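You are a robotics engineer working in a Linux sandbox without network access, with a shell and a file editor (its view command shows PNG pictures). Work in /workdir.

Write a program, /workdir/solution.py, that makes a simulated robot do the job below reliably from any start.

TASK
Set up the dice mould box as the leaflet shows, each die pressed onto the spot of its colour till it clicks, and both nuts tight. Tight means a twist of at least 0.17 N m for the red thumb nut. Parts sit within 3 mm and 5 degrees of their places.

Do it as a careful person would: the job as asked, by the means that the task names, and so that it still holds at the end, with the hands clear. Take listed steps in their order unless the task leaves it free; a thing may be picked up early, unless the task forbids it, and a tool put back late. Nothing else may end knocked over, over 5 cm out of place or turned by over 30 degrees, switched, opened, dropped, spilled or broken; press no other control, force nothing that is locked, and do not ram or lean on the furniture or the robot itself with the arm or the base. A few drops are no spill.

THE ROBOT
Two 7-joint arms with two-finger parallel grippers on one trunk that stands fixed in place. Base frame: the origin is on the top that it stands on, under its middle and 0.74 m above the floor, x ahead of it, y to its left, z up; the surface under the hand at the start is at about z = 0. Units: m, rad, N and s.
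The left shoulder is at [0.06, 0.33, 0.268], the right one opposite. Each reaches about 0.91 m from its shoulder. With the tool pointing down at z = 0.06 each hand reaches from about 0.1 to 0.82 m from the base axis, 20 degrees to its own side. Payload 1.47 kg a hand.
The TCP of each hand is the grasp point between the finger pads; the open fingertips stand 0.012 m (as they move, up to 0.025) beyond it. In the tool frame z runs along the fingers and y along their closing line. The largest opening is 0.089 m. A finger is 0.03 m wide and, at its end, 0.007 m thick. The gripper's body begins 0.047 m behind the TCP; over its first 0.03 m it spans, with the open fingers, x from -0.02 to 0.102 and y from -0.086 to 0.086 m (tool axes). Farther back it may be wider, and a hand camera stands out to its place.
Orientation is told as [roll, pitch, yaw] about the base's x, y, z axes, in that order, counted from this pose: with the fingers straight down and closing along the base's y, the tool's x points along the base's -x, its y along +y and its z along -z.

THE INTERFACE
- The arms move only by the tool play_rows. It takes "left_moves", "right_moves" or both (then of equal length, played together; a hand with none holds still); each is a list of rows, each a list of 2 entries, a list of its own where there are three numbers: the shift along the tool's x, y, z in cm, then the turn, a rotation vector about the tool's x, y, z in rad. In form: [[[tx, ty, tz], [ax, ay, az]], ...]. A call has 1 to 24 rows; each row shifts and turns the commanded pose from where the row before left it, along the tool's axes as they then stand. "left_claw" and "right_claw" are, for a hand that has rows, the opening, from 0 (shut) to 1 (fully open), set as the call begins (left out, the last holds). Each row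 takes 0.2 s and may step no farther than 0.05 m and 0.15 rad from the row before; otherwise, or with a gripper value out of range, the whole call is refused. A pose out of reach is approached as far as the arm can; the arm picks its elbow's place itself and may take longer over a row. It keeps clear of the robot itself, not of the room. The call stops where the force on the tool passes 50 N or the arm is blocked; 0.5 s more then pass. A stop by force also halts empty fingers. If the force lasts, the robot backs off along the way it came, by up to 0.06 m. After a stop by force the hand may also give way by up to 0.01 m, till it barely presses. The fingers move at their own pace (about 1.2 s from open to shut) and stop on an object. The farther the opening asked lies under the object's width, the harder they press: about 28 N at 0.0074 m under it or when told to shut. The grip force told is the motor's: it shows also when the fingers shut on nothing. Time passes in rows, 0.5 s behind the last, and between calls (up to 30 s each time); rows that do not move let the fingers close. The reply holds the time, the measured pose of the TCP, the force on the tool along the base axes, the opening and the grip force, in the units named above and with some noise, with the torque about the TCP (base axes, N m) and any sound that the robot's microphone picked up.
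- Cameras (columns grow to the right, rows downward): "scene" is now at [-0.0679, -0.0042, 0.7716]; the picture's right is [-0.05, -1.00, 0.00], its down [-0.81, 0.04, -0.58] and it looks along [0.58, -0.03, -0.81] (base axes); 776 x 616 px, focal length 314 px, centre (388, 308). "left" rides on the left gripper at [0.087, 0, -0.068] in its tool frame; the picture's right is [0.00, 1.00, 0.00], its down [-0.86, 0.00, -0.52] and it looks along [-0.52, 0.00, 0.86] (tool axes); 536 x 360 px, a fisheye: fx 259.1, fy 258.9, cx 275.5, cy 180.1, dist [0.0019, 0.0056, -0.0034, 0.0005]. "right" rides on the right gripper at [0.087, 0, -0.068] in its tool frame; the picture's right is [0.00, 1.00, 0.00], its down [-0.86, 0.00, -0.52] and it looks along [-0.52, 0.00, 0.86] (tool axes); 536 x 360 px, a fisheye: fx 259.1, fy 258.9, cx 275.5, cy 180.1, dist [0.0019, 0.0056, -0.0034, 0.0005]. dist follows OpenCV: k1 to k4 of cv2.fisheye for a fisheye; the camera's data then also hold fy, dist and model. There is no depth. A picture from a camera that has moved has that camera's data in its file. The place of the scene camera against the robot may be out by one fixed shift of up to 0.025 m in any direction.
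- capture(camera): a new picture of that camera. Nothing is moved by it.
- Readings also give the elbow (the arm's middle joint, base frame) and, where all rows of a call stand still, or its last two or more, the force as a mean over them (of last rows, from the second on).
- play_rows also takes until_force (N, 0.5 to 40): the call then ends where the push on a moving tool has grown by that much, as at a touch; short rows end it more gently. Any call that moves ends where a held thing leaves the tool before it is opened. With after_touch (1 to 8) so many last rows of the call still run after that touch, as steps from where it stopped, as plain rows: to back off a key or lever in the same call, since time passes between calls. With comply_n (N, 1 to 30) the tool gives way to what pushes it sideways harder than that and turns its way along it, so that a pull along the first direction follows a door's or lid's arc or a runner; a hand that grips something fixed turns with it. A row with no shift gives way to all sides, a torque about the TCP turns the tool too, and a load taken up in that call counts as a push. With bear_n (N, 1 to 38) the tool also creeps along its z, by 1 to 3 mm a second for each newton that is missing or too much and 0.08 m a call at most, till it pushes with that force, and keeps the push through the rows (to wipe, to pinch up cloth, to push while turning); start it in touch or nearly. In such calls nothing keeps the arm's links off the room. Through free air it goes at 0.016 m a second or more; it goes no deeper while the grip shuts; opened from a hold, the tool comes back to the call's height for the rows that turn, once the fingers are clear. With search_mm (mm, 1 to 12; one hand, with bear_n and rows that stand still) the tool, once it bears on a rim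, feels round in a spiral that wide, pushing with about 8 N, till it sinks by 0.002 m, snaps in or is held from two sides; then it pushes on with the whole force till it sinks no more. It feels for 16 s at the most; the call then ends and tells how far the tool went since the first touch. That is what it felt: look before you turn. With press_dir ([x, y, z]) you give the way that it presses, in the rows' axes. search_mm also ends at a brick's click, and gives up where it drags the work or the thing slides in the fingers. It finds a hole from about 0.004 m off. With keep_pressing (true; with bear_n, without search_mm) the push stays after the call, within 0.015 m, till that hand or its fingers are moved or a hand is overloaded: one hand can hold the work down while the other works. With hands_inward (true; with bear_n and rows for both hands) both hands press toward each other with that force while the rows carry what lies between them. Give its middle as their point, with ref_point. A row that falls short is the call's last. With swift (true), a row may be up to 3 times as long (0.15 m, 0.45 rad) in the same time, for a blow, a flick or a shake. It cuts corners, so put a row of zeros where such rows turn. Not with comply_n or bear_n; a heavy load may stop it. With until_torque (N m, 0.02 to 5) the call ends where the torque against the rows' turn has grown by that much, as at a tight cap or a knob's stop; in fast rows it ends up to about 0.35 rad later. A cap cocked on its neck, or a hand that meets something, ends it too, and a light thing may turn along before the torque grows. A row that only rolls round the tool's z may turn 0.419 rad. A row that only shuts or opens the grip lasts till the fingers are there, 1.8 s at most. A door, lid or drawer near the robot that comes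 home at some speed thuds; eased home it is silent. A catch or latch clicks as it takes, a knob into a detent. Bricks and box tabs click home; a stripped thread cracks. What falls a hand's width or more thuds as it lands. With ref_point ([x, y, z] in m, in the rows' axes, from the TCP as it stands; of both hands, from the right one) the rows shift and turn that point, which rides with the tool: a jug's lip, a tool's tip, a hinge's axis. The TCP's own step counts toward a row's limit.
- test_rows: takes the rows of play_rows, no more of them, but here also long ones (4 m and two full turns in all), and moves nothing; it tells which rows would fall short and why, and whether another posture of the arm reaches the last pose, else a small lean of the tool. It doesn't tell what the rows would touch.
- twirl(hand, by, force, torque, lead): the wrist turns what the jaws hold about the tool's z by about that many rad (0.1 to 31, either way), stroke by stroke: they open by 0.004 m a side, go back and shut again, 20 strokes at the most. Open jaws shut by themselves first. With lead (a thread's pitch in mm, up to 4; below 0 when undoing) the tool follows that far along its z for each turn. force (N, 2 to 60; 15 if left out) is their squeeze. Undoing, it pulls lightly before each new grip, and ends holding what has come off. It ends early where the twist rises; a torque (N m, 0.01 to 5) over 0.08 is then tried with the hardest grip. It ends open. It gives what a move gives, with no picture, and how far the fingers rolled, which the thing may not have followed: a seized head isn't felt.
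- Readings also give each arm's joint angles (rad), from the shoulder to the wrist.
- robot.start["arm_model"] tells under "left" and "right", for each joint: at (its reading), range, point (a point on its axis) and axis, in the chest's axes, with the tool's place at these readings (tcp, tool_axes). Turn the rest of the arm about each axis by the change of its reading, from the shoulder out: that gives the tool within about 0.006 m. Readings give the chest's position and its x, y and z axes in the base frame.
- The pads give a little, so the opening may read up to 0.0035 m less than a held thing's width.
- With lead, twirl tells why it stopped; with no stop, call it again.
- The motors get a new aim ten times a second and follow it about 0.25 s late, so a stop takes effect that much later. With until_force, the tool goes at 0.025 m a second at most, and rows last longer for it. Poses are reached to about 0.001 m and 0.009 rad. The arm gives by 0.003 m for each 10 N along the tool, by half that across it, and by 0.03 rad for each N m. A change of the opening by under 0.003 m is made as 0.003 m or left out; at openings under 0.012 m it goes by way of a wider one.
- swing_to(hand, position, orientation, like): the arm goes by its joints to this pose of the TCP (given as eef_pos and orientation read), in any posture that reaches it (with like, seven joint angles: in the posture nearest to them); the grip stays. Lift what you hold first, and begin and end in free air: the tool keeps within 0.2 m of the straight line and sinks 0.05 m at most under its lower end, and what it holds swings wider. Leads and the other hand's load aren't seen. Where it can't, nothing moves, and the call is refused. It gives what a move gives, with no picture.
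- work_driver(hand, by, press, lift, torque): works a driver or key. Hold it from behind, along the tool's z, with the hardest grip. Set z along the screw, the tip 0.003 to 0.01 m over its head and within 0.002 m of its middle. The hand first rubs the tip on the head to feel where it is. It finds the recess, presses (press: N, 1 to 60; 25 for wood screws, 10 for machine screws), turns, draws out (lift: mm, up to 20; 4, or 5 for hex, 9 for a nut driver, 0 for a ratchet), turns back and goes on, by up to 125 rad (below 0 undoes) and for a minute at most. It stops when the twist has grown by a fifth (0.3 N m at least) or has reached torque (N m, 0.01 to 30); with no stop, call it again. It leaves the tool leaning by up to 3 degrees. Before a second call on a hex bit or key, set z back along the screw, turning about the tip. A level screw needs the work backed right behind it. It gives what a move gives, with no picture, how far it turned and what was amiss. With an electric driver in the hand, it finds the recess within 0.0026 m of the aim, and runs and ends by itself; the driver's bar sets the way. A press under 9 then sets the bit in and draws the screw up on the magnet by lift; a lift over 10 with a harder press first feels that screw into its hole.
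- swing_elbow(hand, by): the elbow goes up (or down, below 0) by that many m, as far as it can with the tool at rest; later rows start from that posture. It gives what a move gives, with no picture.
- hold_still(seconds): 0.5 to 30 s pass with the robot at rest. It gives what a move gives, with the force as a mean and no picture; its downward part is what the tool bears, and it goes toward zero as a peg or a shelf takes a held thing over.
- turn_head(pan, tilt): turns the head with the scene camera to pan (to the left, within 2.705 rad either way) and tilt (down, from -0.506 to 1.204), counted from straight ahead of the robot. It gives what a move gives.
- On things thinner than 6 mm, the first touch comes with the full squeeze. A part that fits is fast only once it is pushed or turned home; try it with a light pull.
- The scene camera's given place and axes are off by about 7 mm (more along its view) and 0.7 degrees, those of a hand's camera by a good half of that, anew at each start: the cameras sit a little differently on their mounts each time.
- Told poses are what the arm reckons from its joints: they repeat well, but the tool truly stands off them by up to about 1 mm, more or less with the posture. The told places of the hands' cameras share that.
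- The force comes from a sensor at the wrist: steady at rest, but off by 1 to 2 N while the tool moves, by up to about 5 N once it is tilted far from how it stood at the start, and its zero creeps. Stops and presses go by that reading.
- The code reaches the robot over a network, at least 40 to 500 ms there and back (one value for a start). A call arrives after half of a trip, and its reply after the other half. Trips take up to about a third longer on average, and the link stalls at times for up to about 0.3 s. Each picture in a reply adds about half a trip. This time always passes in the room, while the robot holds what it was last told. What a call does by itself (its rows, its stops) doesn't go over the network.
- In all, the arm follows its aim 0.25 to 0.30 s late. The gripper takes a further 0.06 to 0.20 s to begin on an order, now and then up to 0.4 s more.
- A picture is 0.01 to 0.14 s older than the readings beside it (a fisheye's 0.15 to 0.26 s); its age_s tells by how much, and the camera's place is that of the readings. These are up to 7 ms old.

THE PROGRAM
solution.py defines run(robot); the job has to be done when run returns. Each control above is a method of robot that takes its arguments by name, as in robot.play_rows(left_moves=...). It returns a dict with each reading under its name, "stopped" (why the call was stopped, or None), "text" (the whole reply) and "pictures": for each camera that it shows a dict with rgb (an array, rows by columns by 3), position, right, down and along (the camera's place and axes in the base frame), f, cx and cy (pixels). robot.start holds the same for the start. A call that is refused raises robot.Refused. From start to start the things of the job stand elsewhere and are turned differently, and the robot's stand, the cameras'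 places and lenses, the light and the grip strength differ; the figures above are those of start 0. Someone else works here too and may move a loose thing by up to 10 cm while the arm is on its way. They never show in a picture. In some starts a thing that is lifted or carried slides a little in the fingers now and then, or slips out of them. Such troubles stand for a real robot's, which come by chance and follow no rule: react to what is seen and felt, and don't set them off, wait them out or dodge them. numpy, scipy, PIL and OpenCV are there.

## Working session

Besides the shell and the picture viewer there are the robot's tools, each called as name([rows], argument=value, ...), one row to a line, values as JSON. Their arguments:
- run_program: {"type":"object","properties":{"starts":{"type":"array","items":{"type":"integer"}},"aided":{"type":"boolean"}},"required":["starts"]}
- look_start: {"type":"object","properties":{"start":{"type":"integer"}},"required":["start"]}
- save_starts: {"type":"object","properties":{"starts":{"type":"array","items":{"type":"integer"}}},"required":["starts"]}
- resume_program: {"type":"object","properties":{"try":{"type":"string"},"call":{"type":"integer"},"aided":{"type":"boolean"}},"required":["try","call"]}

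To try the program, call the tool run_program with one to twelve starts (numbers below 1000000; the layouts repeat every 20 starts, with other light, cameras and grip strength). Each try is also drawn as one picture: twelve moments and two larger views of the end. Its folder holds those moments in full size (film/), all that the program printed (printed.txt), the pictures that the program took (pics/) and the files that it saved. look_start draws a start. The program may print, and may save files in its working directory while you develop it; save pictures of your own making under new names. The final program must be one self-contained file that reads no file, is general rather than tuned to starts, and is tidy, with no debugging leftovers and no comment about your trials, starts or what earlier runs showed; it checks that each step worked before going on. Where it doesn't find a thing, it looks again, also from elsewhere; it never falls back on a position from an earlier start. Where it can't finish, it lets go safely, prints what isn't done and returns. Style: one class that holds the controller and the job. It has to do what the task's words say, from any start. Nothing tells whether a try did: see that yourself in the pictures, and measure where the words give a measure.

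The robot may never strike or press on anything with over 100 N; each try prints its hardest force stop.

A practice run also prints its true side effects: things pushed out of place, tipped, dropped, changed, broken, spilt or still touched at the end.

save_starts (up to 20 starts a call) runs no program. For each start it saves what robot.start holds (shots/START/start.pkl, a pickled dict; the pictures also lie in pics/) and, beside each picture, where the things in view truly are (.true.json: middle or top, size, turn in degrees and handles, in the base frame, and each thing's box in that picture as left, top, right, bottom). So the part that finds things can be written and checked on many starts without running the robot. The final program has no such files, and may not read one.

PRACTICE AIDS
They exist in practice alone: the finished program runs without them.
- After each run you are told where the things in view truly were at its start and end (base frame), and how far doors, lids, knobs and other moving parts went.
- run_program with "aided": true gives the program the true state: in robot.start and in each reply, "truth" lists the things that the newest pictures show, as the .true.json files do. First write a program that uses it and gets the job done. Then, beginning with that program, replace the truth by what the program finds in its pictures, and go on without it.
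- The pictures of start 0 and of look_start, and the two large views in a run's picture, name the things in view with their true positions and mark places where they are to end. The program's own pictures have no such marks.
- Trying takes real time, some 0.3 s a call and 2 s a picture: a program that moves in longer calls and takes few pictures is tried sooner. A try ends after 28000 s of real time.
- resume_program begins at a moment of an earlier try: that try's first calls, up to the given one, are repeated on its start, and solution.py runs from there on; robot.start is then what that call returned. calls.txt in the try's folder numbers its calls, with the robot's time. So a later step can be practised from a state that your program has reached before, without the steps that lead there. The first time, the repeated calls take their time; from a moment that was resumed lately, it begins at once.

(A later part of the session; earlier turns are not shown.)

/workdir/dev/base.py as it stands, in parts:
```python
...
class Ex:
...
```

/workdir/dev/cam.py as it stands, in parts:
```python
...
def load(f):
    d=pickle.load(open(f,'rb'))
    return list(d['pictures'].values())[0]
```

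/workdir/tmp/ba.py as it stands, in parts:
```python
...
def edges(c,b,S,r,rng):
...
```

```bash
cd /workdir; cat > dev/geo.py <<'E'
import itertools
from types import SimpleNamespace as Bag

import cv2
import numpy as np
from scipy.ndimage import binary_fill_holes
from scipy.spatial.transform import Rotation

MM = 1e-3
UP = np.array([0.0, 0.0, 1.0])


def turn(vec):
    """Rotation matrix of a rotation vector."""
    return cv2.Rodrigues(np.array(vec, float))[0]


def turn_vec(rot):
    return Rotation.from_matrix(rot).as_rotvec()


def pose(pos=(0, 0, 0), rot=None):
    out = np.eye(4)
    out[:3, 3] = pos
    if rot is not None:
        out[:3, :3] = rot
    return out


def flat_pose(x, y, yaw, z=0.0):
    return pose((x, y, z), turn(UP * yaw))


def inv(t):
    return pose(-t[:3, :3].T @ t[:3, 3], t[:3, :3].T)


def carry(t, points):
    return np.asarray(points, float) @ t[:3, :3].T + t[:3, 3]


def wrap(angle, period=2 * np.pi):
    return (angle + period / 2) % period - period / 2


def heading(vec):
    return np.arctan2(vec[1], vec[0])


def norm(vec):
    return np.linalg.norm(vec, axis=-1)


def ring(radius, z, count=24, phase=0.0):
    a = phase + 2 * np.pi * np.arange(count) / count
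    return np.c_[radius * np.cos(a), radius * np.sin(a), np.full(count, z)]


def box(x0, x1, y0, y1, z0, z1):
    return np.array(list(itertools.product((x0, x1), (y0, y1), (z0, z1))), float)


def project(cam, points):
    q = (np.asarray(points, float) - cam.pose[:3, 3]) @ cam.pose[:3, :3]
    if cam.dist is None:
        scale = 1 / np.maximum(q[..., 2], 1e-3)
    else:
        r = np.maximum(np.hypot(q[..., 0], q[..., 1]), 1e-9)
        t = np.arctan2(r, q[..., 2])
        scale = t * np.polyval(np.r_[cam.dist[::-1], 1], t * t) / r
    return q[..., :2] * scale[..., None] * cam.focal + cam.centre


def rays(cam, pixels):
    xy = (np.asarray(pixels, float) - cam.centre) / cam.focal
    if cam.dist is None:
        d = np.concatenate([xy, np.ones_like(xy[..., :1])], -1)
    else:
        seen = t = np.maximum(norm(xy), 1e-9)[..., None]
        for _ in range(3):
            t = seen / np.polyval(np.r_[cam.dist[::-1], 1], t * t)
        d = np.concatenate([xy * np.sin(t) / seen, np.cos(t)], -1)
    return d @ cam.pose[:3, :3].T


def on_plane(cam, pixels, z):
    d = rays(cam, pixels)
    return cam.pose[:3, 3] + d * ((z - cam.pose[2, 3]) / np.minimum(d[..., 2:], -1e-3))


def sample(image, pixels):
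    pixels = pixels.astype(np.float32)
    return cv2.remap(image, pixels[..., 0], pixels[..., 1], cv2.INTER_LINEAR)
E
cat > dev/vis.py <<'E'
# Hue range in degrees and least saturation of each colour.
COLOURS = {
    "red": (-12, 10, 0.58), "orange": (11, 30, 0.66), "yellow": (36, 62, 0.66),
    "green": (85, 158, 0.38), "teal": (163, 205, 0.30), "blue": (207, 243, 0.42),
    "purple": (247, 295, 0.35), "pink": (-50, -6, 0.22),
}


def colour_mask(cam, colour):
    """Pixels of a colour (1.0 or 0.0), worked out once a picture."""
    if colour not in cam.masks:
        hue, sat, val = np.moveaxis(cam.hsv, -1, 0)
        if colour == "black":
            mask = val < 0.21
        else:
            low, high, least = COLOURS[colour]
            mask = ((hue - low) % 360 <= high - low) & (sat > least) & (val > 0.1)
            if colour == "pink":
                mask &= sat < 0.62
        cam.masks[colour] = mask.astype(np.float32)
    return cam.masks[colour]


def outline(cam, points, pieces, spacing=3.0):
    """Samples on the silhouette of a union of convex pieces, as (from, to, share) on its edges."""
    view = points - cam.pose[:3, 3]
    axis = view.mean(0) / norm(view.mean(0))
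    side = np.cross(cam.pose[:3, 1], axis)
    flat = view @ np.c_[side, np.cross(axis, side)] / (view @ axis)[:, None] * cam.focal[0]
    hulls = [p[cv2.convexHull(flat[p].astype(np.float32), returnPoints=False)[:, 0]] for p in pieces]
    found = []
    for k, hull in enumerate(hulls):
        after = np.roll(hull, -1)
        ends = np.r_[0, np.cumsum(norm(flat[after] - flat[hull]))]
        along = np.arange(spacing / 2, ends[-1], spacing)
        edge = np.searchsorted(ends, along, side="right") - 1
        share = (along - ends[edge]) / np.diff(ends)[edge]
        a, b = hull[edge], after[edge]
        at = flat[a] + share[:, None] * (flat[b] - flat[a])
        step = flat[b] - flat[a]
        at += 1.5 * np.c_[step[:, 1], -step[:, 0]] / norm(step)[:, None]
        free = np.ones(len(at), bool)
        for other in hulls[:k] + hulls[k + 1:]:
            e = flat[np.roll(other, -1)] - flat[other]
            d = at[:, None] - flat[other]
            free &= ~(e[:, 0] * d[..., 1] - e[:, 1] * d[..., 0] > 0).all(1)
        found.append(np.c_[a, b, share][free])
    found = np.vstack(found)
    return found[:, 0].astype(int), found[:, 1].astype(int), found[:, 2:]


def find_edges(cam, mask, at, normal, reach):
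    """How far along each normal the picture steps from the part to its background."""
    t = np.arange(-reach - 3, reach + 3.01, 0.5)
    line = at[:, None] + t[:, None] * normal[:, None]
    total = np.cumsum(sample(mask, line), 1)
    drop = (2 * total[:, 6:-6] - total[:, 1:-11] - total[:, 11:-1]) / 5
    best = np.argmax(drop - 0.25 * abs(t[6:-6]) / reach, 1)
    rows = np.arange(len(at))
    good = drop[rows, best] > 0.55
    rgb = sample(cam.rgb, line)[rows[:, None], best[:, None] + np.arange(2, 12)]
    inner, outer = rgb[:, :2].mean(1), rgb[:, -2:].mean(1)
    gap = inner - outer
    blend = np.einsum("ijk,ik->ij", rgb[:, 2:-2] - outer[:, None], gap) / (norm(gap)[:, None] ** 2 + 1e-6)
    offset = t[best + 4] - 0.25 + 0.5 * blend.clip(0, 1).sum(1)
    return offset, good & (norm(gap) > 0.06), outer


def match(cam, points, pieces, colour, reach):
    """Pairs the model's silhouette with edges of the picture."""
    a, b, share = outline(cam, points, pieces)
    place = points[a] + share * (points[b] - points[a])
    at = project(cam, place)
    step = project(cam, place + 1e-3 * (points[b] - points[a])) - at
    normal = np.c_[step[:, 1], -step[:, 0]] / np.maximum(norm(step), 1e-12)[:, None]
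    offset, good, outer = find_edges(cam, colour_mask(cam, colour), at, normal, reach)
    visible = sample(cam.clear, at[None])[0] > 0.99
    good &= visible
    return Bag(a=a[good], b=b[good], share=share[good], normal=normal[good],
               edge=(at + offset[:, None] * normal)[good], visible=int(visible.sum()), count=len(at))


def misfit(cam, points, pairs):
    place = points[pairs.a] + pairs.share * (points[pairs.b] - points[pairs.a])
    return np.sum((project(cam, place) - pairs.edge) * pairs.normal, 1)


def settle(residual, x, spread, centre, scale, rounds=2):
    """Robust least squares with a Gaussian prior; gives the optimum and its covariance."""
    for _ in range(rounds):
        r = residual(x)
        jac = np.array([(residual(x + 1e-6 * e) - r) / 1e-6 for e in np.eye(len(x))]).T
        weight = 1 / (1 + (r / scale) ** 2) ** 2 / scale ** 2
        normal = jac.T @ (jac * weight[:, None]) + np.diag(spread ** -2.0)
        x = x - np.linalg.solve(normal, jac.T @ (weight * r) + (x - centre) / spread ** 2)
    return x, np.linalg.inv(normal)
E
cat > dev/dv.py <<'E'
"""dev helpers"""
import pickle,sys,os
exec(open('/workdir/dev/geo.py').read()); exec(open('/workdir/dev/vis.py').read())
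np.set_printoptions(precision=2,suppress=True,linewidth=160)
CAL0={'left':np.array([-3.22,1.81,-2.08,-4.96,-0.71,-0.11,-4.23])*1e-3,'right':np.array([-3.05,-4.88,5.47,-1.21,6.52,-2.89,-1.53])*1e-3}
def mkcam(c,d=np.zeros(7)):
    T=pose(c['position'],np.array([c['right'],c['down'],c['along']]).T)@pose(d[:3],turn(d[3:6]))
    rgb=c['rgb'].astype('f4')/255
    cl=np.zeros(rgb.shape[:2],'f4');cl[4:-4,4:-4]=1
    return Bag(pose=T,focal=np.array([c['f'],c.get('fy',c['f'])])*(1+d[6]),centre=np.array([c['cx'],c['cy']]),dist=c.get('dist'),rgb=rgb,hsv=cv2.cvtColor(rgb,cv2.COLOR_RGB2HSV),masks={},clear=cl)
def ld(f):
    d=pickle.load(open(f,'rb'));h,c=list(d['pictures'].items())[0]
    return mkcam(c,CAL0.get(h,np.zeros(7)))
def pack(L):
    P=np.vstack(L);n=np.cumsum([0]+[len(l) for l in L]);return P,[np.arange(a,b) for a,b in zip(n[:-1],n[1:])]
def draw(cam,P,pieces,pairs=None,k=4,half=40,gamma=1):
    a,b,s=outline(cam,P,pieces,2.0);uv=project(cam,P[a]+s*(P[b]-P[a]));c=uv.mean(0).round()-half
    M=np.array([[k,0,-c[0]*k],[0,k,-c[1]*k]],float)
    im=(cv2.warpAffine(cam.rgb**gamma,M,(2*half*k,2*half*k),flags=cv2.INTER_CUBIC).clip(0,1)*255).astype('uint8')
    for p in (uv-c)*k: cv2.circle(im,(int(round(p[0])),int(round(p[1]))),1,(0,255,255),-1)
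    if pairs is not None:
        for p in (pairs.edge-c)*k: cv2.circle(im,(int(round(p[0])),int(round(p[1]))),1,(255,255,255),-1)
    return im
def sheet(L,cols,f='tmp/a.png'):
    h=max(i.shape[0] for i in L);w=max(i.shape[1] for i in L)
    L=[np.pad(i,((0,h-i.shape[0]),(0,w-i.shape[1]),(0,0))) for i in L];L+=[L[0]*0]*(-len(L)%cols)
    cv2.imwrite(f,np.vstack([np.hstack(L[i:i+cols]) for i in range(0,len(L),cols)])[...,::-1])
E
cat > tmp/fitdice.py <<'E'
exec(open('dev/dv.py').read())
def head(k,r,h):
    z=lambda t:t*h
    if k=='red': return np.vstack([[0,0,0],ring(r,h,3)])
    if k=='orange': return np.vstack([[0,0,0],ring(r,h/3,3),ring(r,2*h/3,3,np.pi/3),[0,0,h]])
    if k=='yellow': return np.vstack([[0,0,0],ring(r,h/2,4),[0,0,h]])
    if k in('green','pink'): return np.vstack([[0,0,0],ring(r,h*.4472,5),ring(r,h*.5528,5,np.pi/5),[0,0,h]])
    if k=='purple': return np.vstack([[0,0,0],ring(r,h*.2764,5),ring(r,h*.7236,5,np.pi/5),[0,0,h]])
    if k=='blue':
        a=np.radians(37.76);lo=np.vstack([[0,0,0],ring(r*.7071,h*.1273,3),ring(r,h/3,3,a),ring(r,h/3,3,-a)])
        return np.vstack([lo,[0,0,h]-lo])
def model(k,s):
    r,h,z0,fr,fh,ch,nr=s
    return pack([head(k,r,h)+[0,0,z0],np.vstack([ring(fr,0),ring(fr,fh),ring(nr,ch,12)]),np.vstack([ring(nr,ch,12),ring(nr,z0+.003,12)])])
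def T(x): return pose(x[:3],turn([0,0,x[3]])@turn([0,np.pi/2+x[4],0])@turn([0,0,x[5]]))
D={'red':(0.336,-0.128,6,10.5,15,3),'yellow':(0.528,-0.232,177,11.5,23,4),'blue':(0.566,-0.173,177,10.5,22,3),'pink':(0.552,-0.325,-15,11.5,21,5),'orange':(0.613,-0.339,-174,12.2,26,3),'green':(0.664,-0.368,-130,11.5,21,5),'purple':(0.56,-0.434,68,10.5,23,5)}
L=[]
for k,(X,Y,_,r,h,sym) in D.items():
    C=[ld(f) for f in [f'runs/008_start0/{k}{j}.pkl' for j in range(4)] if os.path.exists(f)]
    s0=np.array([r,h,15.5,9,8,13,2])*1e-3;best=None
    for hd in np.arange(0,6.28,.785):
      for roll in (0,np.pi/sym):
        x=np.r_[X-.019*np.cos(hd),Y-.019*np.sin(hd),.009,hd,0,roll];P0,G=model(k,s0)
        for reach in (12,8,5,3):
            P=carry(T(x),P0);M=[match(c,P,G,k,reach) for c in C]
            f=lambda x:np.concatenate([misfit(c,carry(T(x),P0),m) for c,m in zip(C,M)])
            x,_=settle(f,x,np.array([.01,.01,.002,1,.1,1]),x,reach/2)
        sc=(abs(f(x))<1).sum()/sum(m.count for m in M)
        if best is None or sc>best[0]: best=sc,x
    x=np.r_[best[1],s0,np.zeros(3*len(C))];c0=x.copy()
    pts=lambda x,i:carry(T(x),model(k,x[6:13])[0])+x[13+3*i:16+3*i]
    for reach in (4,3,3,2,2,2):
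        M=[match(c,pts(x,i),G,k,reach) for i,c in enumerate(C)]
        f=lambda x:np.concatenate([misfit(c,pts(x,i),m) for i,(c,m) in enumerate(zip(C,M))])
        x,_=settle(f,x,np.r_[.01,.01,.003,1,.3,1,[.003]*7,[.0002]*(3*len(C))],c0,reach/3)
    print(k,'%.2f'%best[0],'%.2f'%((abs(f(x))<1).sum()/sum(m.count for m in M)),'rms %.2f'%np.median(abs(f(x))),x[:3]*1e3,np.degrees(x[3:5]),np.degrees(x[5])%(360/sym),'shape',x[6:13]*1e3,'low',pts(x,0)[G[0],2].min()*1e3)
    L+=[draw(c,pts(x,i),G,None,k=2,half=62) for i,c in enumerate(C)][:3]
sheet([L[i*3+j] for j in range(3) for i in range(7)],7)
E
export OMP_NUM_THREADS=1 OPENBLAS_NUM_THREADS=1; time timeout 500 python3 tmp/fitdice.py
```

```text
red 0.57 0.83 rms 0.17 [ 333.8  -143.5    10.38] [86.85  8.93] 59.620411134096884 shape [11.7  16.91 14.53  8.66  9.07 13.7   2.86] low -0.4419209577574003
yellow 0.52 0.87 rms 0.18 [ 529.65 -213.12    9.16] [264.21   1.34] 46.7546701045299 shape [11.89 24.35 14.23  8.87  9.02 14.22  2.94] low -0.228597526990775
blue 0.62 0.89 rms 0.20 [ 564.09 -191.8     9.24] [86.84 -0.87] 119.65753699605158 shape [10.83 22.87 14.62  8.66  8.8  13.7   3.03] low -0.39108251596651905
pink 0.54 0.76 rms 0.22 [ 569.23 -329.17    9.24] [166.11  -3.31] 54.52823399013316 shape [11.34 22.81 14.59  8.78  8.7  14.17  2.81] low -0.18400691733610894
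orange 0.59 0.91 rms 0.16 [ 614.3  -359.21    8.86] [95.69 -3.91] 87.24575400204253 shape [12.8  27.27 14.46  8.72  9.12 14.07  3.01] low -0.2967507251372424
green 0.62 0.86 rms 0.15 [ 651.83 -382.08    9.03] [51.82 -3.58] 52.081936796695985 shape [11.42 23.2  14.46  8.67  8.92 13.98  2.94] low -0.19735885178712223
purple 0.55 0.82 rms 0.21 [ 541.56 -425.96    9.37] [-22.37  -2.61] 22.5468341536863 shape [10.99 24.94 14.71  8.59  8.84 14.11  2.83] low 0.17255243925778915
real	0m5.891s
user	0m5.656s
sys	0m0.140s
```

View /workdir/tmp/a.png

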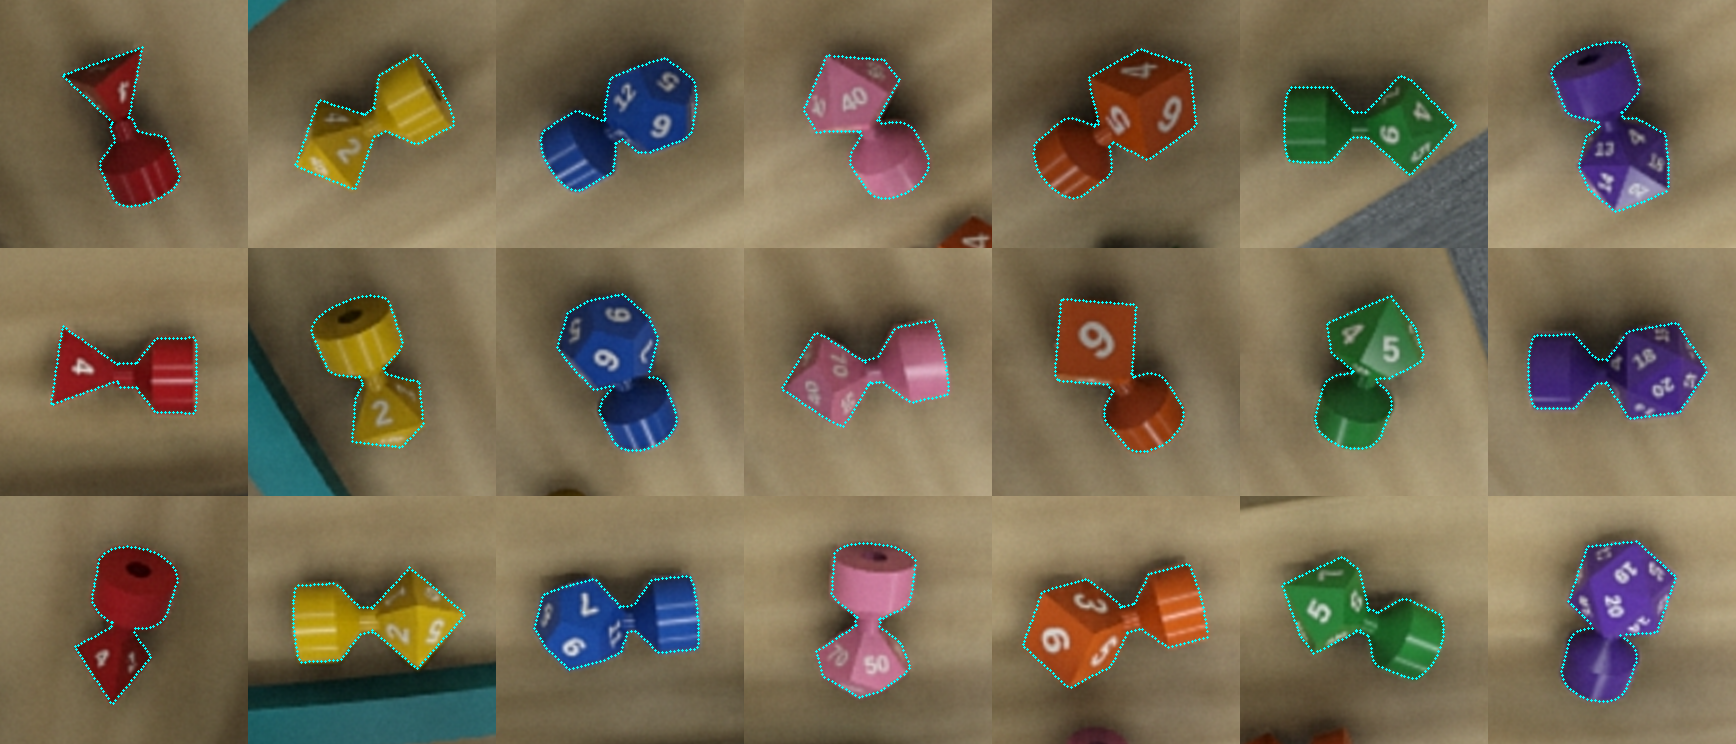

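```bash
cd /workdir; cat >> dev/dv.py <<'E'
def ortho(C,T,hw,hh,r,gamma=1,tick=0.001):
    u,v=np.meshgrid(np.arange(-hw,hw,r),np.arange(hh,-hh,-r))
    P=carry(T,np.stack([u,v,0*u],-1))
    im=np.median([sample(c.rgb,project(c,P)) for c in C],0)
    im=(im**gamma*255).clip(0,255).astype('uint8');H,W=im.shape[:2]
    for k in range(-200,201):
        l=10 if k%5==0 else 4
        p=int(round((hw+k*tick)/r));cv2.line(im,(p,0),(p,l),(0,0,255))
        p=int(round((hh+k*tick)/r));cv2.line(im,(0,p),(l,p),(0,0,255))
    cv2.drawMarker(im,(int(hw/r),int(hh/r)),(0,255,255),0,6)
    return im
def fitpose(C,fn,G,x,spread,col,reaches=(10,6,4,3,2,2)):
    x=np.array(x,float);c0=x.copy()
    for reach in reaches:
        M=[match(c,fn(x),G,col,reach) for c in C]
        f=lambda x:np.concatenate([misfit(c,fn(x),m) for c,m in zip(C,M)])
        x,_=settle(f,x,np.array(spread),c0,reach/3)
    print(col,'ok %.2f'%((abs(f(x))<1).sum()/sum(m.count for m in M)),'rms %.2f'%np.median(abs(f(x))),x*1e3)
    return x
E
cat > tmp/f2.py <<'E'
exec(open('dev/dv.py').read())
R='runs/008_start0/'
C=[ld(R+f'post{j}.pkl') for j in range(4)]
fn=lambda x:carry(flat_pose(*x[:3]),box(-x[3],x[3],-x[3],x[3],0,x[4]))
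x=fitpose(C,fn,[np.arange(8)],[.541,.184,-1.62,.01,.057],[.01,.01,.3,.002,.002],'black')
L=[ortho(C,flat_pose(*x[:3],z),.015,.015,1e-4,.45) for z in (.057,.055)]
L.append(draw(C[0],fn(x),[np.arange(8)],k=3,half=50,gamma=.5))
C=[ld(R+f'nut{j}.pkl') for j in range(4)]
m=colour_mask(C[0],'red');m[:120]=0;m[200:]=0;m[:,:220]=0;m[:,330:]=0;p=on_plane(C[0],np.argwhere(m)[:,::-1].mean(0),.005);C[0].masks={}
fn=lambda x:np.vstack([ring(x[2],0),ring(x[2],x[3])])+[x[0],x[1],0]
x=fitpose(C,fn,[np.arange(48)],[p[0],p[1],.012,.01],[.01,.01,.003,.003],'red')
L+=[ortho(C,flat_pose(*x[:2],0,x[3]),.015,.015,1e-4,.7),draw(C[0],fn(x),[np.arange(48)],k=5,half=30,gamma=.6)]
a=np.hstack(L)
C=[ld(R+f'frame{j}.pkl') for j in range(1,4)]
def fr(x):
    o=np.array([[x[3],x[4]],[x[5],x[6]]]);o=np.vstack([o*[i,j] for i in (1,-1) for j in (1,-1)])
    return carry(flat_pose(*x[:3]),np.vstack([np.c_[o,np.zeros(8)],np.c_[o,np.full(8,.01)]]))
x=fitpose(C,fr,[np.arange(16)],[.448,-.236,1.536,.116,.014,.086,.056],[.01,.01,.1,.005,.005,.005,.005],'teal')
b=ortho(C,flat_pose(*x[:3],.01),.125,.0625,.25/1500,1,.002)[:,:1500]
C=[ld(R+f'rack{j}.pkl') for j in range(4)]
c=np.hstack([ortho(C,flat_pose(.4625,.327,1.553,z),.15,.06,.3/750,1,.002)[:,:750] for z in (.055,.014)])
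cv2.imwrite('tmp/a.png',np.vstack([a,b,c])[...,::-1])
E
export OMP_NUM_THREADS=1 OPENBLAS_NUM_THREADS=1; time timeout 500 python3 tmp/f2.py
```

```text
black ok 0.76 rms 0.26 [  539.99   184.05 -1622.19     9.86    55.98]
red ok 0.68 rms 0.35 [318.38 304.63  12.64  13.33]
teal ok 0.88 rms 0.13 [ 447.26 -235.75 1542.79  116.04   11.12   86.03   56.04]
real	0m1.600s
user	0m1.250s
sys	0m0.273s
```

View /workdir/tmp/a.png

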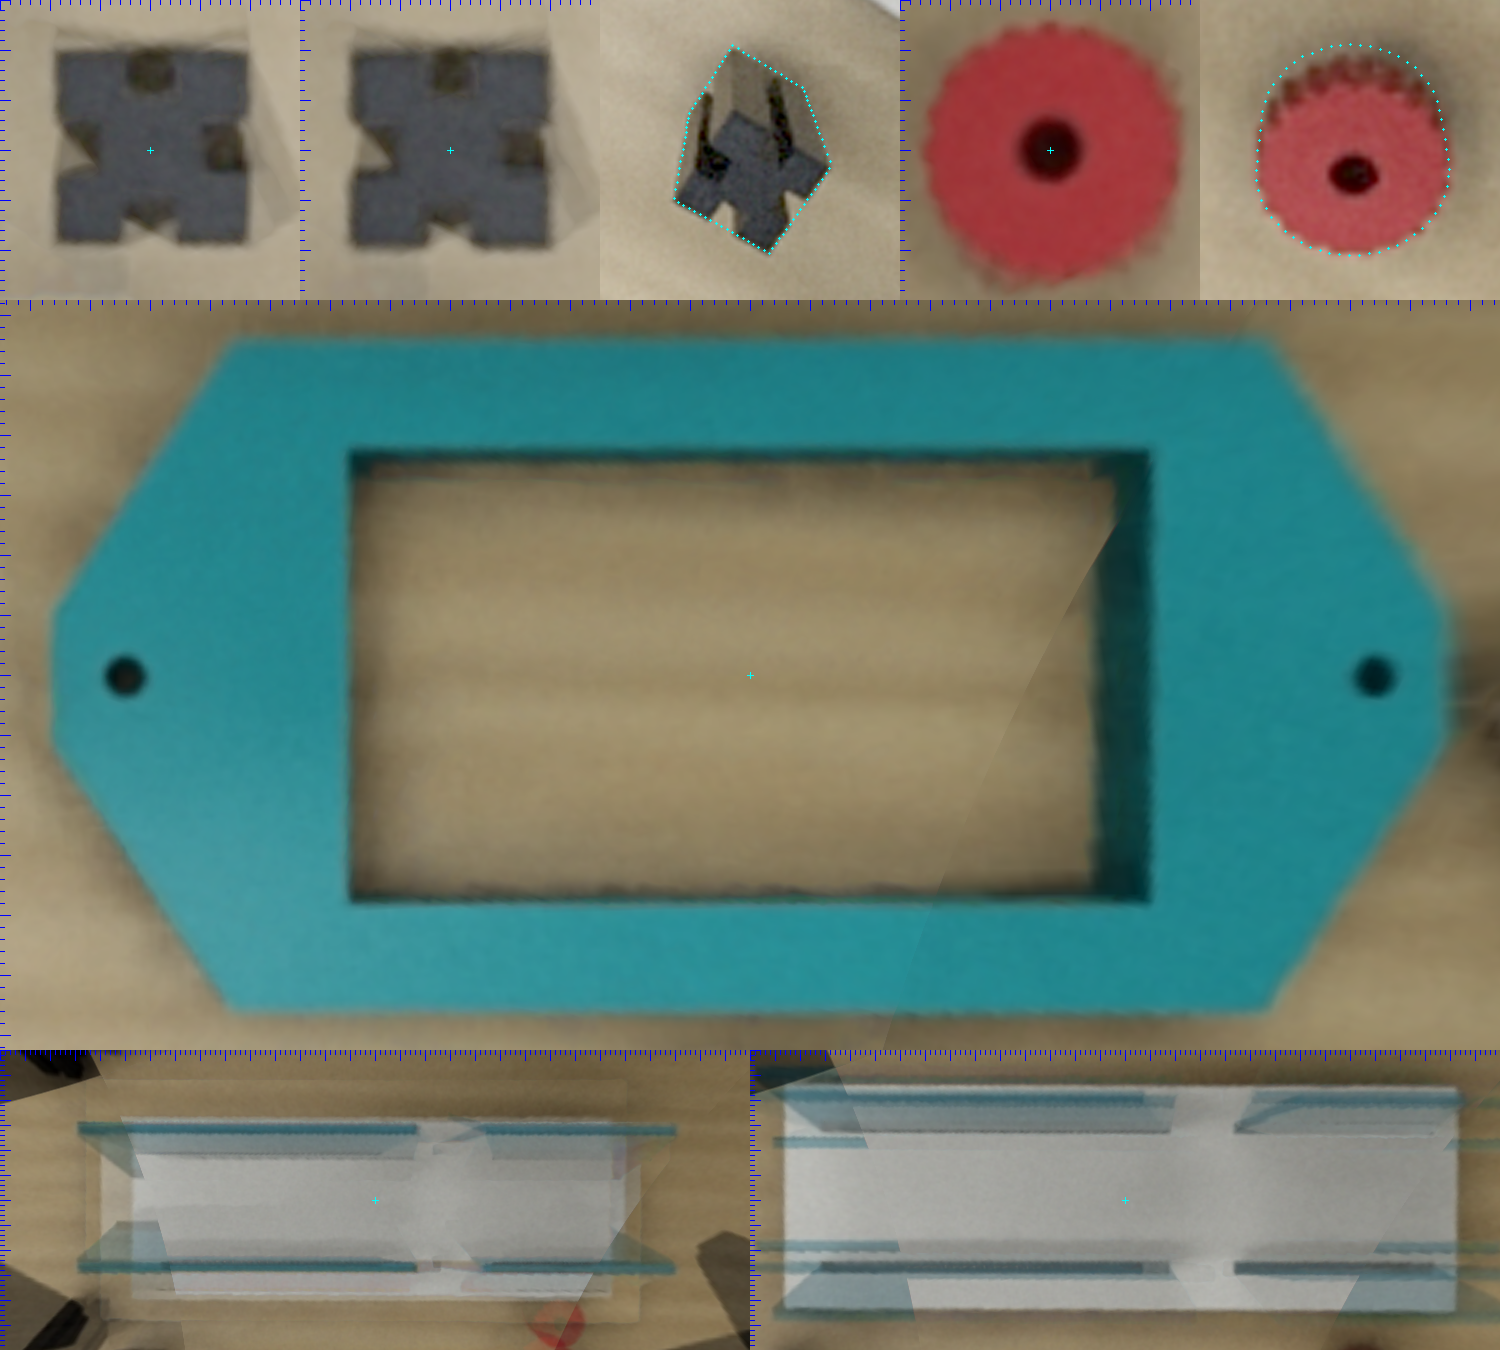

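```bash
cd /workdir; cat > dev/e1.py <<'E'
def run(robot):
    e=Ex(robot)
    def P(tag,r,h='left'):
        e.last=r
        print(tag,r['time_s'],np.round(np.array(r[h+'_eef_pos'])*1e3,1).tolist(),r[h+'_orientation'],r[h+'_joint angles'],r[h+'_wrist_force'],r['stopped'])
    H=lambda t=0.5:P('hold',robot.hold_still(seconds=t))
    P('swing',robot.swing_to(hand='left',position=[0.5,0.1,0.2],orientation=[0,0,2.66],like=[0.48,0,0,1.5,0,1.5,0]));H();H()
    z=[0,0,0]
    P('5cm',robot.play_rows(left_moves=[[[4,0,0],z]]*2));H();H()
    P('back',robot.play_rows(left_moves=[[[-4,0,0],z]]*2))
    P('zero',robot.play_rows(left_moves=[[z,z]]));H()
    for i in range(3): P('0.3mm',robot.play_rows(left_moves=[[[0.03,0,0],z]]))
    for i in range(2): P('-0.3mm',robot.play_rows(left_moves=[[[-0.03,0,-0.03],z]]))
    P('rot',robot.play_rows(left_moves=[[z,[0.003,0,0.003]]]))
    P('rot',robot.play_rows(left_moves=[[z,[-0.003,0,-0.003]]]))
    for i in range(4): P('far',robot.play_rows(left_moves=[[[0,3*(-1)**i,0],[0,0,0]]]*8))
    H()
    for i in range(4): P('yaw',robot.play_rows(left_moves=[[z,[0,0,0.4*(-1)**i]]]*6))
    H()
    P('swing',robot.swing_to(hand='left',position=[0.45,0.4,0.2],orientation=[0,0,1.5],like=[-0.2,0,0,1.5,0,1.5,-1.5]));H()
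    print(robot.test_rows(left_moves=[[[0,-50,0],z]]))
    print(robot.test_rows(left_moves=[[[0,-5,0],z]]))
    for c in (0.3,0.28,0.25,0.1,0.05,0.0,0.2):
        r=robot.play_rows(left_moves=[[z,z]],left_claw=c);print(c,r['time_s'],r['left_grip_width'],r['left_gripper_force'])
    print(r['text'],r.keys())
E
cat dev/base.py dev/e1.py > solution.py
```

```text
(no output)
```

run_program(starts=[0])

```text
start 0: the program ran to its end; ended at 47 s after 37 calls; force stops 0; side effects: none; picture: runs/009_start0/film.png
truly, at the start (base frame, m): mould base middle [0.526, 0.01, 0.044], turned -150.0 degrees; grooved post middle [0.364, 0.166, 0.029], turned 78.0 degrees; grooved post middle [0.596, 0.255, 0.029], turned -12.0 degrees; grooved post middle [0.338, 0.214, 0.029], turned 29.0 degrees; grooved post middle [0.541, 0.184, 0.029], turned -93.0 degrees; long acrylic wall middle [0.433, 0.275, 0.03], turned 89.0 degrees; long acrylic wall middle [0.489, 0.274, 0.03], turned 89.0 degrees; short acrylic wall middle [0.436, 0.41, 0.03], turned 89.0 degrees; short acrylic wall middle [0.492, 0.409, 0.03], turned 89.0 degrees; clamp frame middle [0.435, -0.3, 0.005], turned 88.0 degrees; red four-sided die middle [0.336, -0.128, 0.006], turned 6.0 degrees; orange six-sided die middle [0.613, -0.339, 0.01], turned -174.0 degrees; yellow eight-sided die middle [0.528, -0.232, 0.009], turned 177.0 degrees; green ten-sided die middle [0.664, -0.368, 0.01], turned -130.0 degrees; pink percentile die middle [0.552, -0.325, 0.01], turned -15.0 degrees; blue twelve-sided die middle [0.566, -0.173, 0.01], turned 177.0 degrees
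truly, at the end (base frame, m): mould base middle [0.526, 0.01, 0.044], turned -150.0 degrees; grooved post middle [0.364, 0.166, 0.029], turned 78.0 degrees; grooved post middle [0.596, 0.255, 0.029], turned -12.0 degrees; grooved post middle [0.338, 0.214, 0.029], turned 29.0 degrees; grooved post middle [0.541, 0.184, 0.029], turned -93.0 degrees; long acrylic wall middle [0.433, 0.275, 0.03], turned 89.0 degrees; long acrylic wall middle [0.489, 0.274, 0.03], turned 89.0 degrees; short acrylic wall middle [0.436, 0.41, 0.03], turned 89.0 degrees; short acrylic wall middle [0.492, 0.409, 0.03], turned 89.0 degrees; clamp frame middle [0.435, -0.3, 0.005], turned 88.0 degrees; red four-sided die middle [0.336, -0.128, 0.006], turned 6.0 degrees; orange six-sided die middle [0.613, -0.339, 0.01], turned -174.0 degrees; yellow eight-sided die middle [0.528, -0.232, 0.009], turned 177.0 degrees; green ten-sided die middle [0.664, -0.368, 0.01], turned -130.0 degrees; pink percentile die middle [0.552, -0.325, 0.01], turned -15.0 degrees; blue twelve-sided die middle [0.566, -0.173, 0.01], turned 177.0 degrees
 33.7 [500.1, 99.7, 200.3] [0.0, -0.003, 2.667] [0.387, 0.117, 0.099, 1.981, -0.014, 1.047, 0.017] [0.0, -0.3, -0.1] None
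hold 34.8 [500.2, 99.9, 200.4] [0.0, -0.003, 2.662] [0.386, 0.117, 0.099, 1.981, -0.014, 1.047, 0.012] [-0.2, -0.2, 0.2] None
swing 37.5 [449.6, 400.5, 199.9] [-0.003, -0.002, 1.503] [-0.082, -0.216, -0.093, 2.354, -0.026, 0.998, -1.796] [-0.2, -0.3, -0.1] None
hold 38.6 [449.9, 400.0, 200.1] [-0.004, -0.004, 1.505] [-0.082, -0.216, -0.091, 2.353, -0.026, 1.0, -1.794] [-0.3, -0.3, 0.0] None
{'stopped': None, 'text': 'left hand would fall short: row 1 (row 1: the arm is stretched; short by 0.191 m and 0.0 rad; no clear posture reaches the last pose from here)', 'left hand would fall short': 'row 1 (row 1: the arm is stretched; short by 0.191 m and 0.0 rad; no clear posture reaches the last pose from here)', 'pictures': {}}
{'stopped': None, 'text': 'every row is in reach', 'every row is in reach': '', 'pictures': {}}
0.3 40.5 0.0263 0.0
0.28 41.2 0.0263 0.0
0.25 42.2 0.0223 0.0
0.1 43.3 0.0094 0.1
0.05 44.5 0.0047 0.0
0.0 45.5 0.0 22.8
0.2 46.6 0.018 0.0
time_s: 46.6
left_eef_pos: [0.4499, 0.4, 0.1997]
left_orientation: [-0.004, -0.004, 1.496]
left_wrist_force: [-0.2, -0.4, 0.0]
left_mean force: [-0.07, -0.21, 0.01]
left_ft_torque: [0.06, -0.03, 0.0]
left_grip_width: 0.018
left_gripper_force: 0.0
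left_joint angles: [-0.08, -0.216, -0.093, 2.354, -0.026, 0.998, -1.801]
left_elbow: [0.0479, 0.3341, 0.5649]
right_eef_pos: [0.5497, -0.3303, 0.2659]
right_orientation: [0.0, 0.0, -0.002]
right_wrist_force: [-0.1, -0.1, 0.2]
right_mean force: [-0.02, -0.08, 0.13]
right_ft_torque: [0.01, -0.01, 0.0]
right_grip_width: 0.0889
right_gripper_force: 0.1
right_joint angles: [1.831, -0.731, -1.436, 1.831, -0.728, 1.466, -2.608]
right_elbow: [0.159, -0.5011, 0.491]
left joints allow a turn about the tool's z of: [1.222, -5.76]
chest position: [0.0001, -0.0001, 0.2679]
chest axes: [[1.0, 0.0, 0.0], [0.0, 1.0, 0.0], [0.0, 0.0, 1.0]]
head pan, tilt: [-0.045, 0.946] dict_keys(['stopped', 'text', 'time_s', 'left_eef_pos', 'left_orientation', 'left_wrist_force', 'left_mean force', 'left_ft_torque', 'left_grip_width', 'left_gripper_force', 'left_joint angles', 'left_elbow', 'right_eef_pos', 'right_orientation', 'right_wrist_force', 'right_mean force', 'right_ft_torque', 'right_grip_width', 'right_gripper_force', 'right_joint angles', 'right_elbow', "left joints allow a turn about the tool's z of", 'chest position', 'chest axes', 'head pan, tilt', 'pictures'])
```

```bash
cd /workdir; cat $(ls -d runs/* | tail -1)/printed.txt | head -38 | cut -c1-420
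```

```text
swing 3.5 [500.5, 100.0, 200.6] [-0.002, 0.002, 2.665] [0.531, 0.115, -0.051, 1.984, 0.005, 1.04, 0.002] [-0.1, 0.0, 0.0] None
hold 4.6 [500.4, 100.0, 200.5] [-0.002, 0.002, 2.663] [0.532, 0.115, -0.052, 1.984, 0.005, 1.04, 0.0] [-0.1, 0.1, 0.1] None
hold 5.6 [500.4, 100.0, 200.5] [-0.002, 0.002, 2.663] [0.532, 0.115, -0.052, 1.984, 0.005, 1.04, 0.0] [0.0, -0.1, 0.0] None
5cm 6.6 [571.2, 62.8, 200.3] [-0.002, -0.002, 2.663] [0.52, 0.38, -0.044, 1.623, 0.017, 1.14, -0.007] [-0.1, -0.2, 0.2] None
hold 7.6 [570.8, 62.8, 199.9] [-0.002, 0.002, 2.663] [0.52, 0.377, -0.045, 1.63, 0.016, 1.133, -0.007] [-0.2, -0.1, 0.1] None
hold 8.7 [570.8, 62.8, 199.8] [-0.002, 0.002, 2.663] [0.52, 0.377, -0.044, 1.63, 0.016, 1.133, -0.007] [-0.1, -0.3, 0.2] None
back 9.8 [499.9, 100.3, 200.3] [-0.002, 0.003, 2.663] [0.522, 0.112, -0.04, 1.99, 0.003, 1.035, 0.002] [0.1, -0.4, 0.3] None
zero 10.6 [499.9, 100.3, 199.9] [-0.002, 0.002, 2.663] [0.522, 0.113, -0.04, 1.988, 0.003, 1.038, 0.0] [0.2, 0.1, 0.1] None
hold 11.6 [499.9, 100.2, 199.9] [-0.002, 0.002, 2.663] [0.522, 0.113, -0.04, 1.988, 0.003, 1.038, 0.0] [0.1, 0.0, 0.1] None
0.3mm 12.4 [499.9, 100.2, 199.9] [-0.002, 0.002, 2.663] [0.522, 0.113, -0.04, 1.988, 0.003, 1.038, 0.002] [0.0, -0.1, 0.1] None
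0.3mm 13.1 [499.9, 100.2, 199.9] [-0.002, 0.002, 2.663] [0.522, 0.113, -0.04, 1.988, 0.003, 1.038, 0.0] [-0.2, -0.2, 0.0] None
0.3mm 13.9 [501.1, 100.1, 199.9] [-0.002, 0.002, 2.663] [0.52, 0.117, -0.042, 1.984, 0.003, 1.038, 0.0] [0.0, 0.0, 0.0] None
-0.3mm 14.6 [501.0, 100.0, 200.0] [-0.002, 0.002, 2.663] [0.52, 0.117, -0.042, 1.984, 0.003, 1.038, 0.0] [0.0, -0.1, 0.0] None
-0.3mm 15.4 [500.0, 100.2, 201.2] [-0.002, 0.002, 2.663] [0.522, 0.113, -0.04, 1.986, 0.003, 1.04, 0.002] [-0.1, -0.1, 0.1] None
rot 16.2 [500.0, 100.2, 201.0] [-0.002, 0.002, 2.655] [0.52, 0.113, -0.04, 1.986, 0.003, 1.04, -0.009] [0.1, 0.1, 0.1] None
rot 16.9 [500.0, 100.2, 201.1] [-0.002, 0.002, 2.655] [0.52, 0.113, -0.04, 1.986, 0.003, 1.04, -0.007] [-0.1, 0.0, 0.2] None
far 19.1 [389.4, -113.8, 201.5] [-0.003, 0.002, 2.66] [0.792, 0.298, 0.161, 1.742, -0.056, 1.105, 0.489] [-0.2, 0.0, 0.2] None
far 21.3 [500.2, 100.2, 200.9] [0.0, 0.002, 2.658] [0.485, 0.112, -0.005, 1.986, 0.002, 1.04, -0.003] [-0.2, 0.1, 0.0] None
far 23.4 [388.7, -113.4, 200.8] [-0.004, 0.002, 2.659] [0.764, 0.3, 0.192, 1.744, -0.066, 1.103, 0.497] [0.1, -0.1, 0.2] None
far 25.6 [499.8, 99.8, 201.0] [0.0, 0.002, 2.658] [0.456, 0.112, 0.026, 1.986, -0.002, 1.04, 0.0] [-0.3, -0.1, 0.0] None
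hold 26.6 [500.2, 99.9, 200.6] [0.0, 0.002, 2.66] [0.457, 0.113, 0.026, 1.986, -0.005, 1.04, 0.002] [0.0, 0.1, 0.0] None
yaw 28.4 [500.4, 100.1, 200.0] [0.0, 0.005, 0.257] [0.318, 0.12, 0.169, 1.981, -0.019, 1.045, -2.389] [-0.4, -0.1, 0.1] None
yaw 30.2 [500.6, 99.7, 200.2] [-0.002, 0.001, 2.661] [0.419, 0.115, 0.066, 1.986, -0.01, 1.038, 0.01] [-0.3, 0.0, 0.0] None
yaw 31.9 [500.2, 99.9, 200.2] [-0.002, 0.0, 0.251] [0.281, 0.117, 0.208, 1.986, -0.026, 1.04, -2.389] [-0.2, 0.1, 0.1] None
yaw 33.7 [500.1, 99.7, 200.3] [0.0, -0.003, 2.667] [0.387, 0.117, 0.099, 1.981, -0.014, 1.047, 0.017] [0.0, -0.3, -0.1] None
hold 34.8 [500.2, 99.9, 200.4] [0.0, -0.003, 2.662] [0.386, 0.117, 0.099, 1.981, -0.014, 1.047, 0.012] [-0.2, -0.2, 0.2] None
swing 37.5 [449.6, 400.5, 199.9] [-0.003, -0.002, 1.503] [-0.082, -0.216, -0.093, 2.354, -0.026, 0.998, -1.796] [-0.2, -0.3, -0.1] None
hold 38.6 [449.9, 400.0, 200.1] [-0.004, -0.004, 1.505] [-0.082, -0.216, -0.091, 2.353, -0.026, 1.0, -1.794] [-0.3, -0.3, 0.0] None
{'stopped': None, 'text': 'left hand would fall short: row 1 (row 1: the arm is stretched; short by 0.191 m and 0.0 rad; no clear posture reaches the last pose from here)', 'left hand would fall short': 'row 1 (row 1: the arm is stretched; short by 0.191 m and 0.0 rad; no clear posture reaches the last pose from here)', 'pictures': {}}
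{'stopped': None, 'text': 'every row is in reach', 'every row is in reach': '', 'pictures': {}}
0.3 40.5 0.0263 0.0
0.28 41.2 0.0263 0.0
0.25 42.2 0.0223 0.0
0.1 43.3 0.0094 0.1
0.05 44.5 0.0047 0.0
0.0 45.5 0.0 22.8
0.2 46.6 0.018 0.0
time_s: 46.6
```

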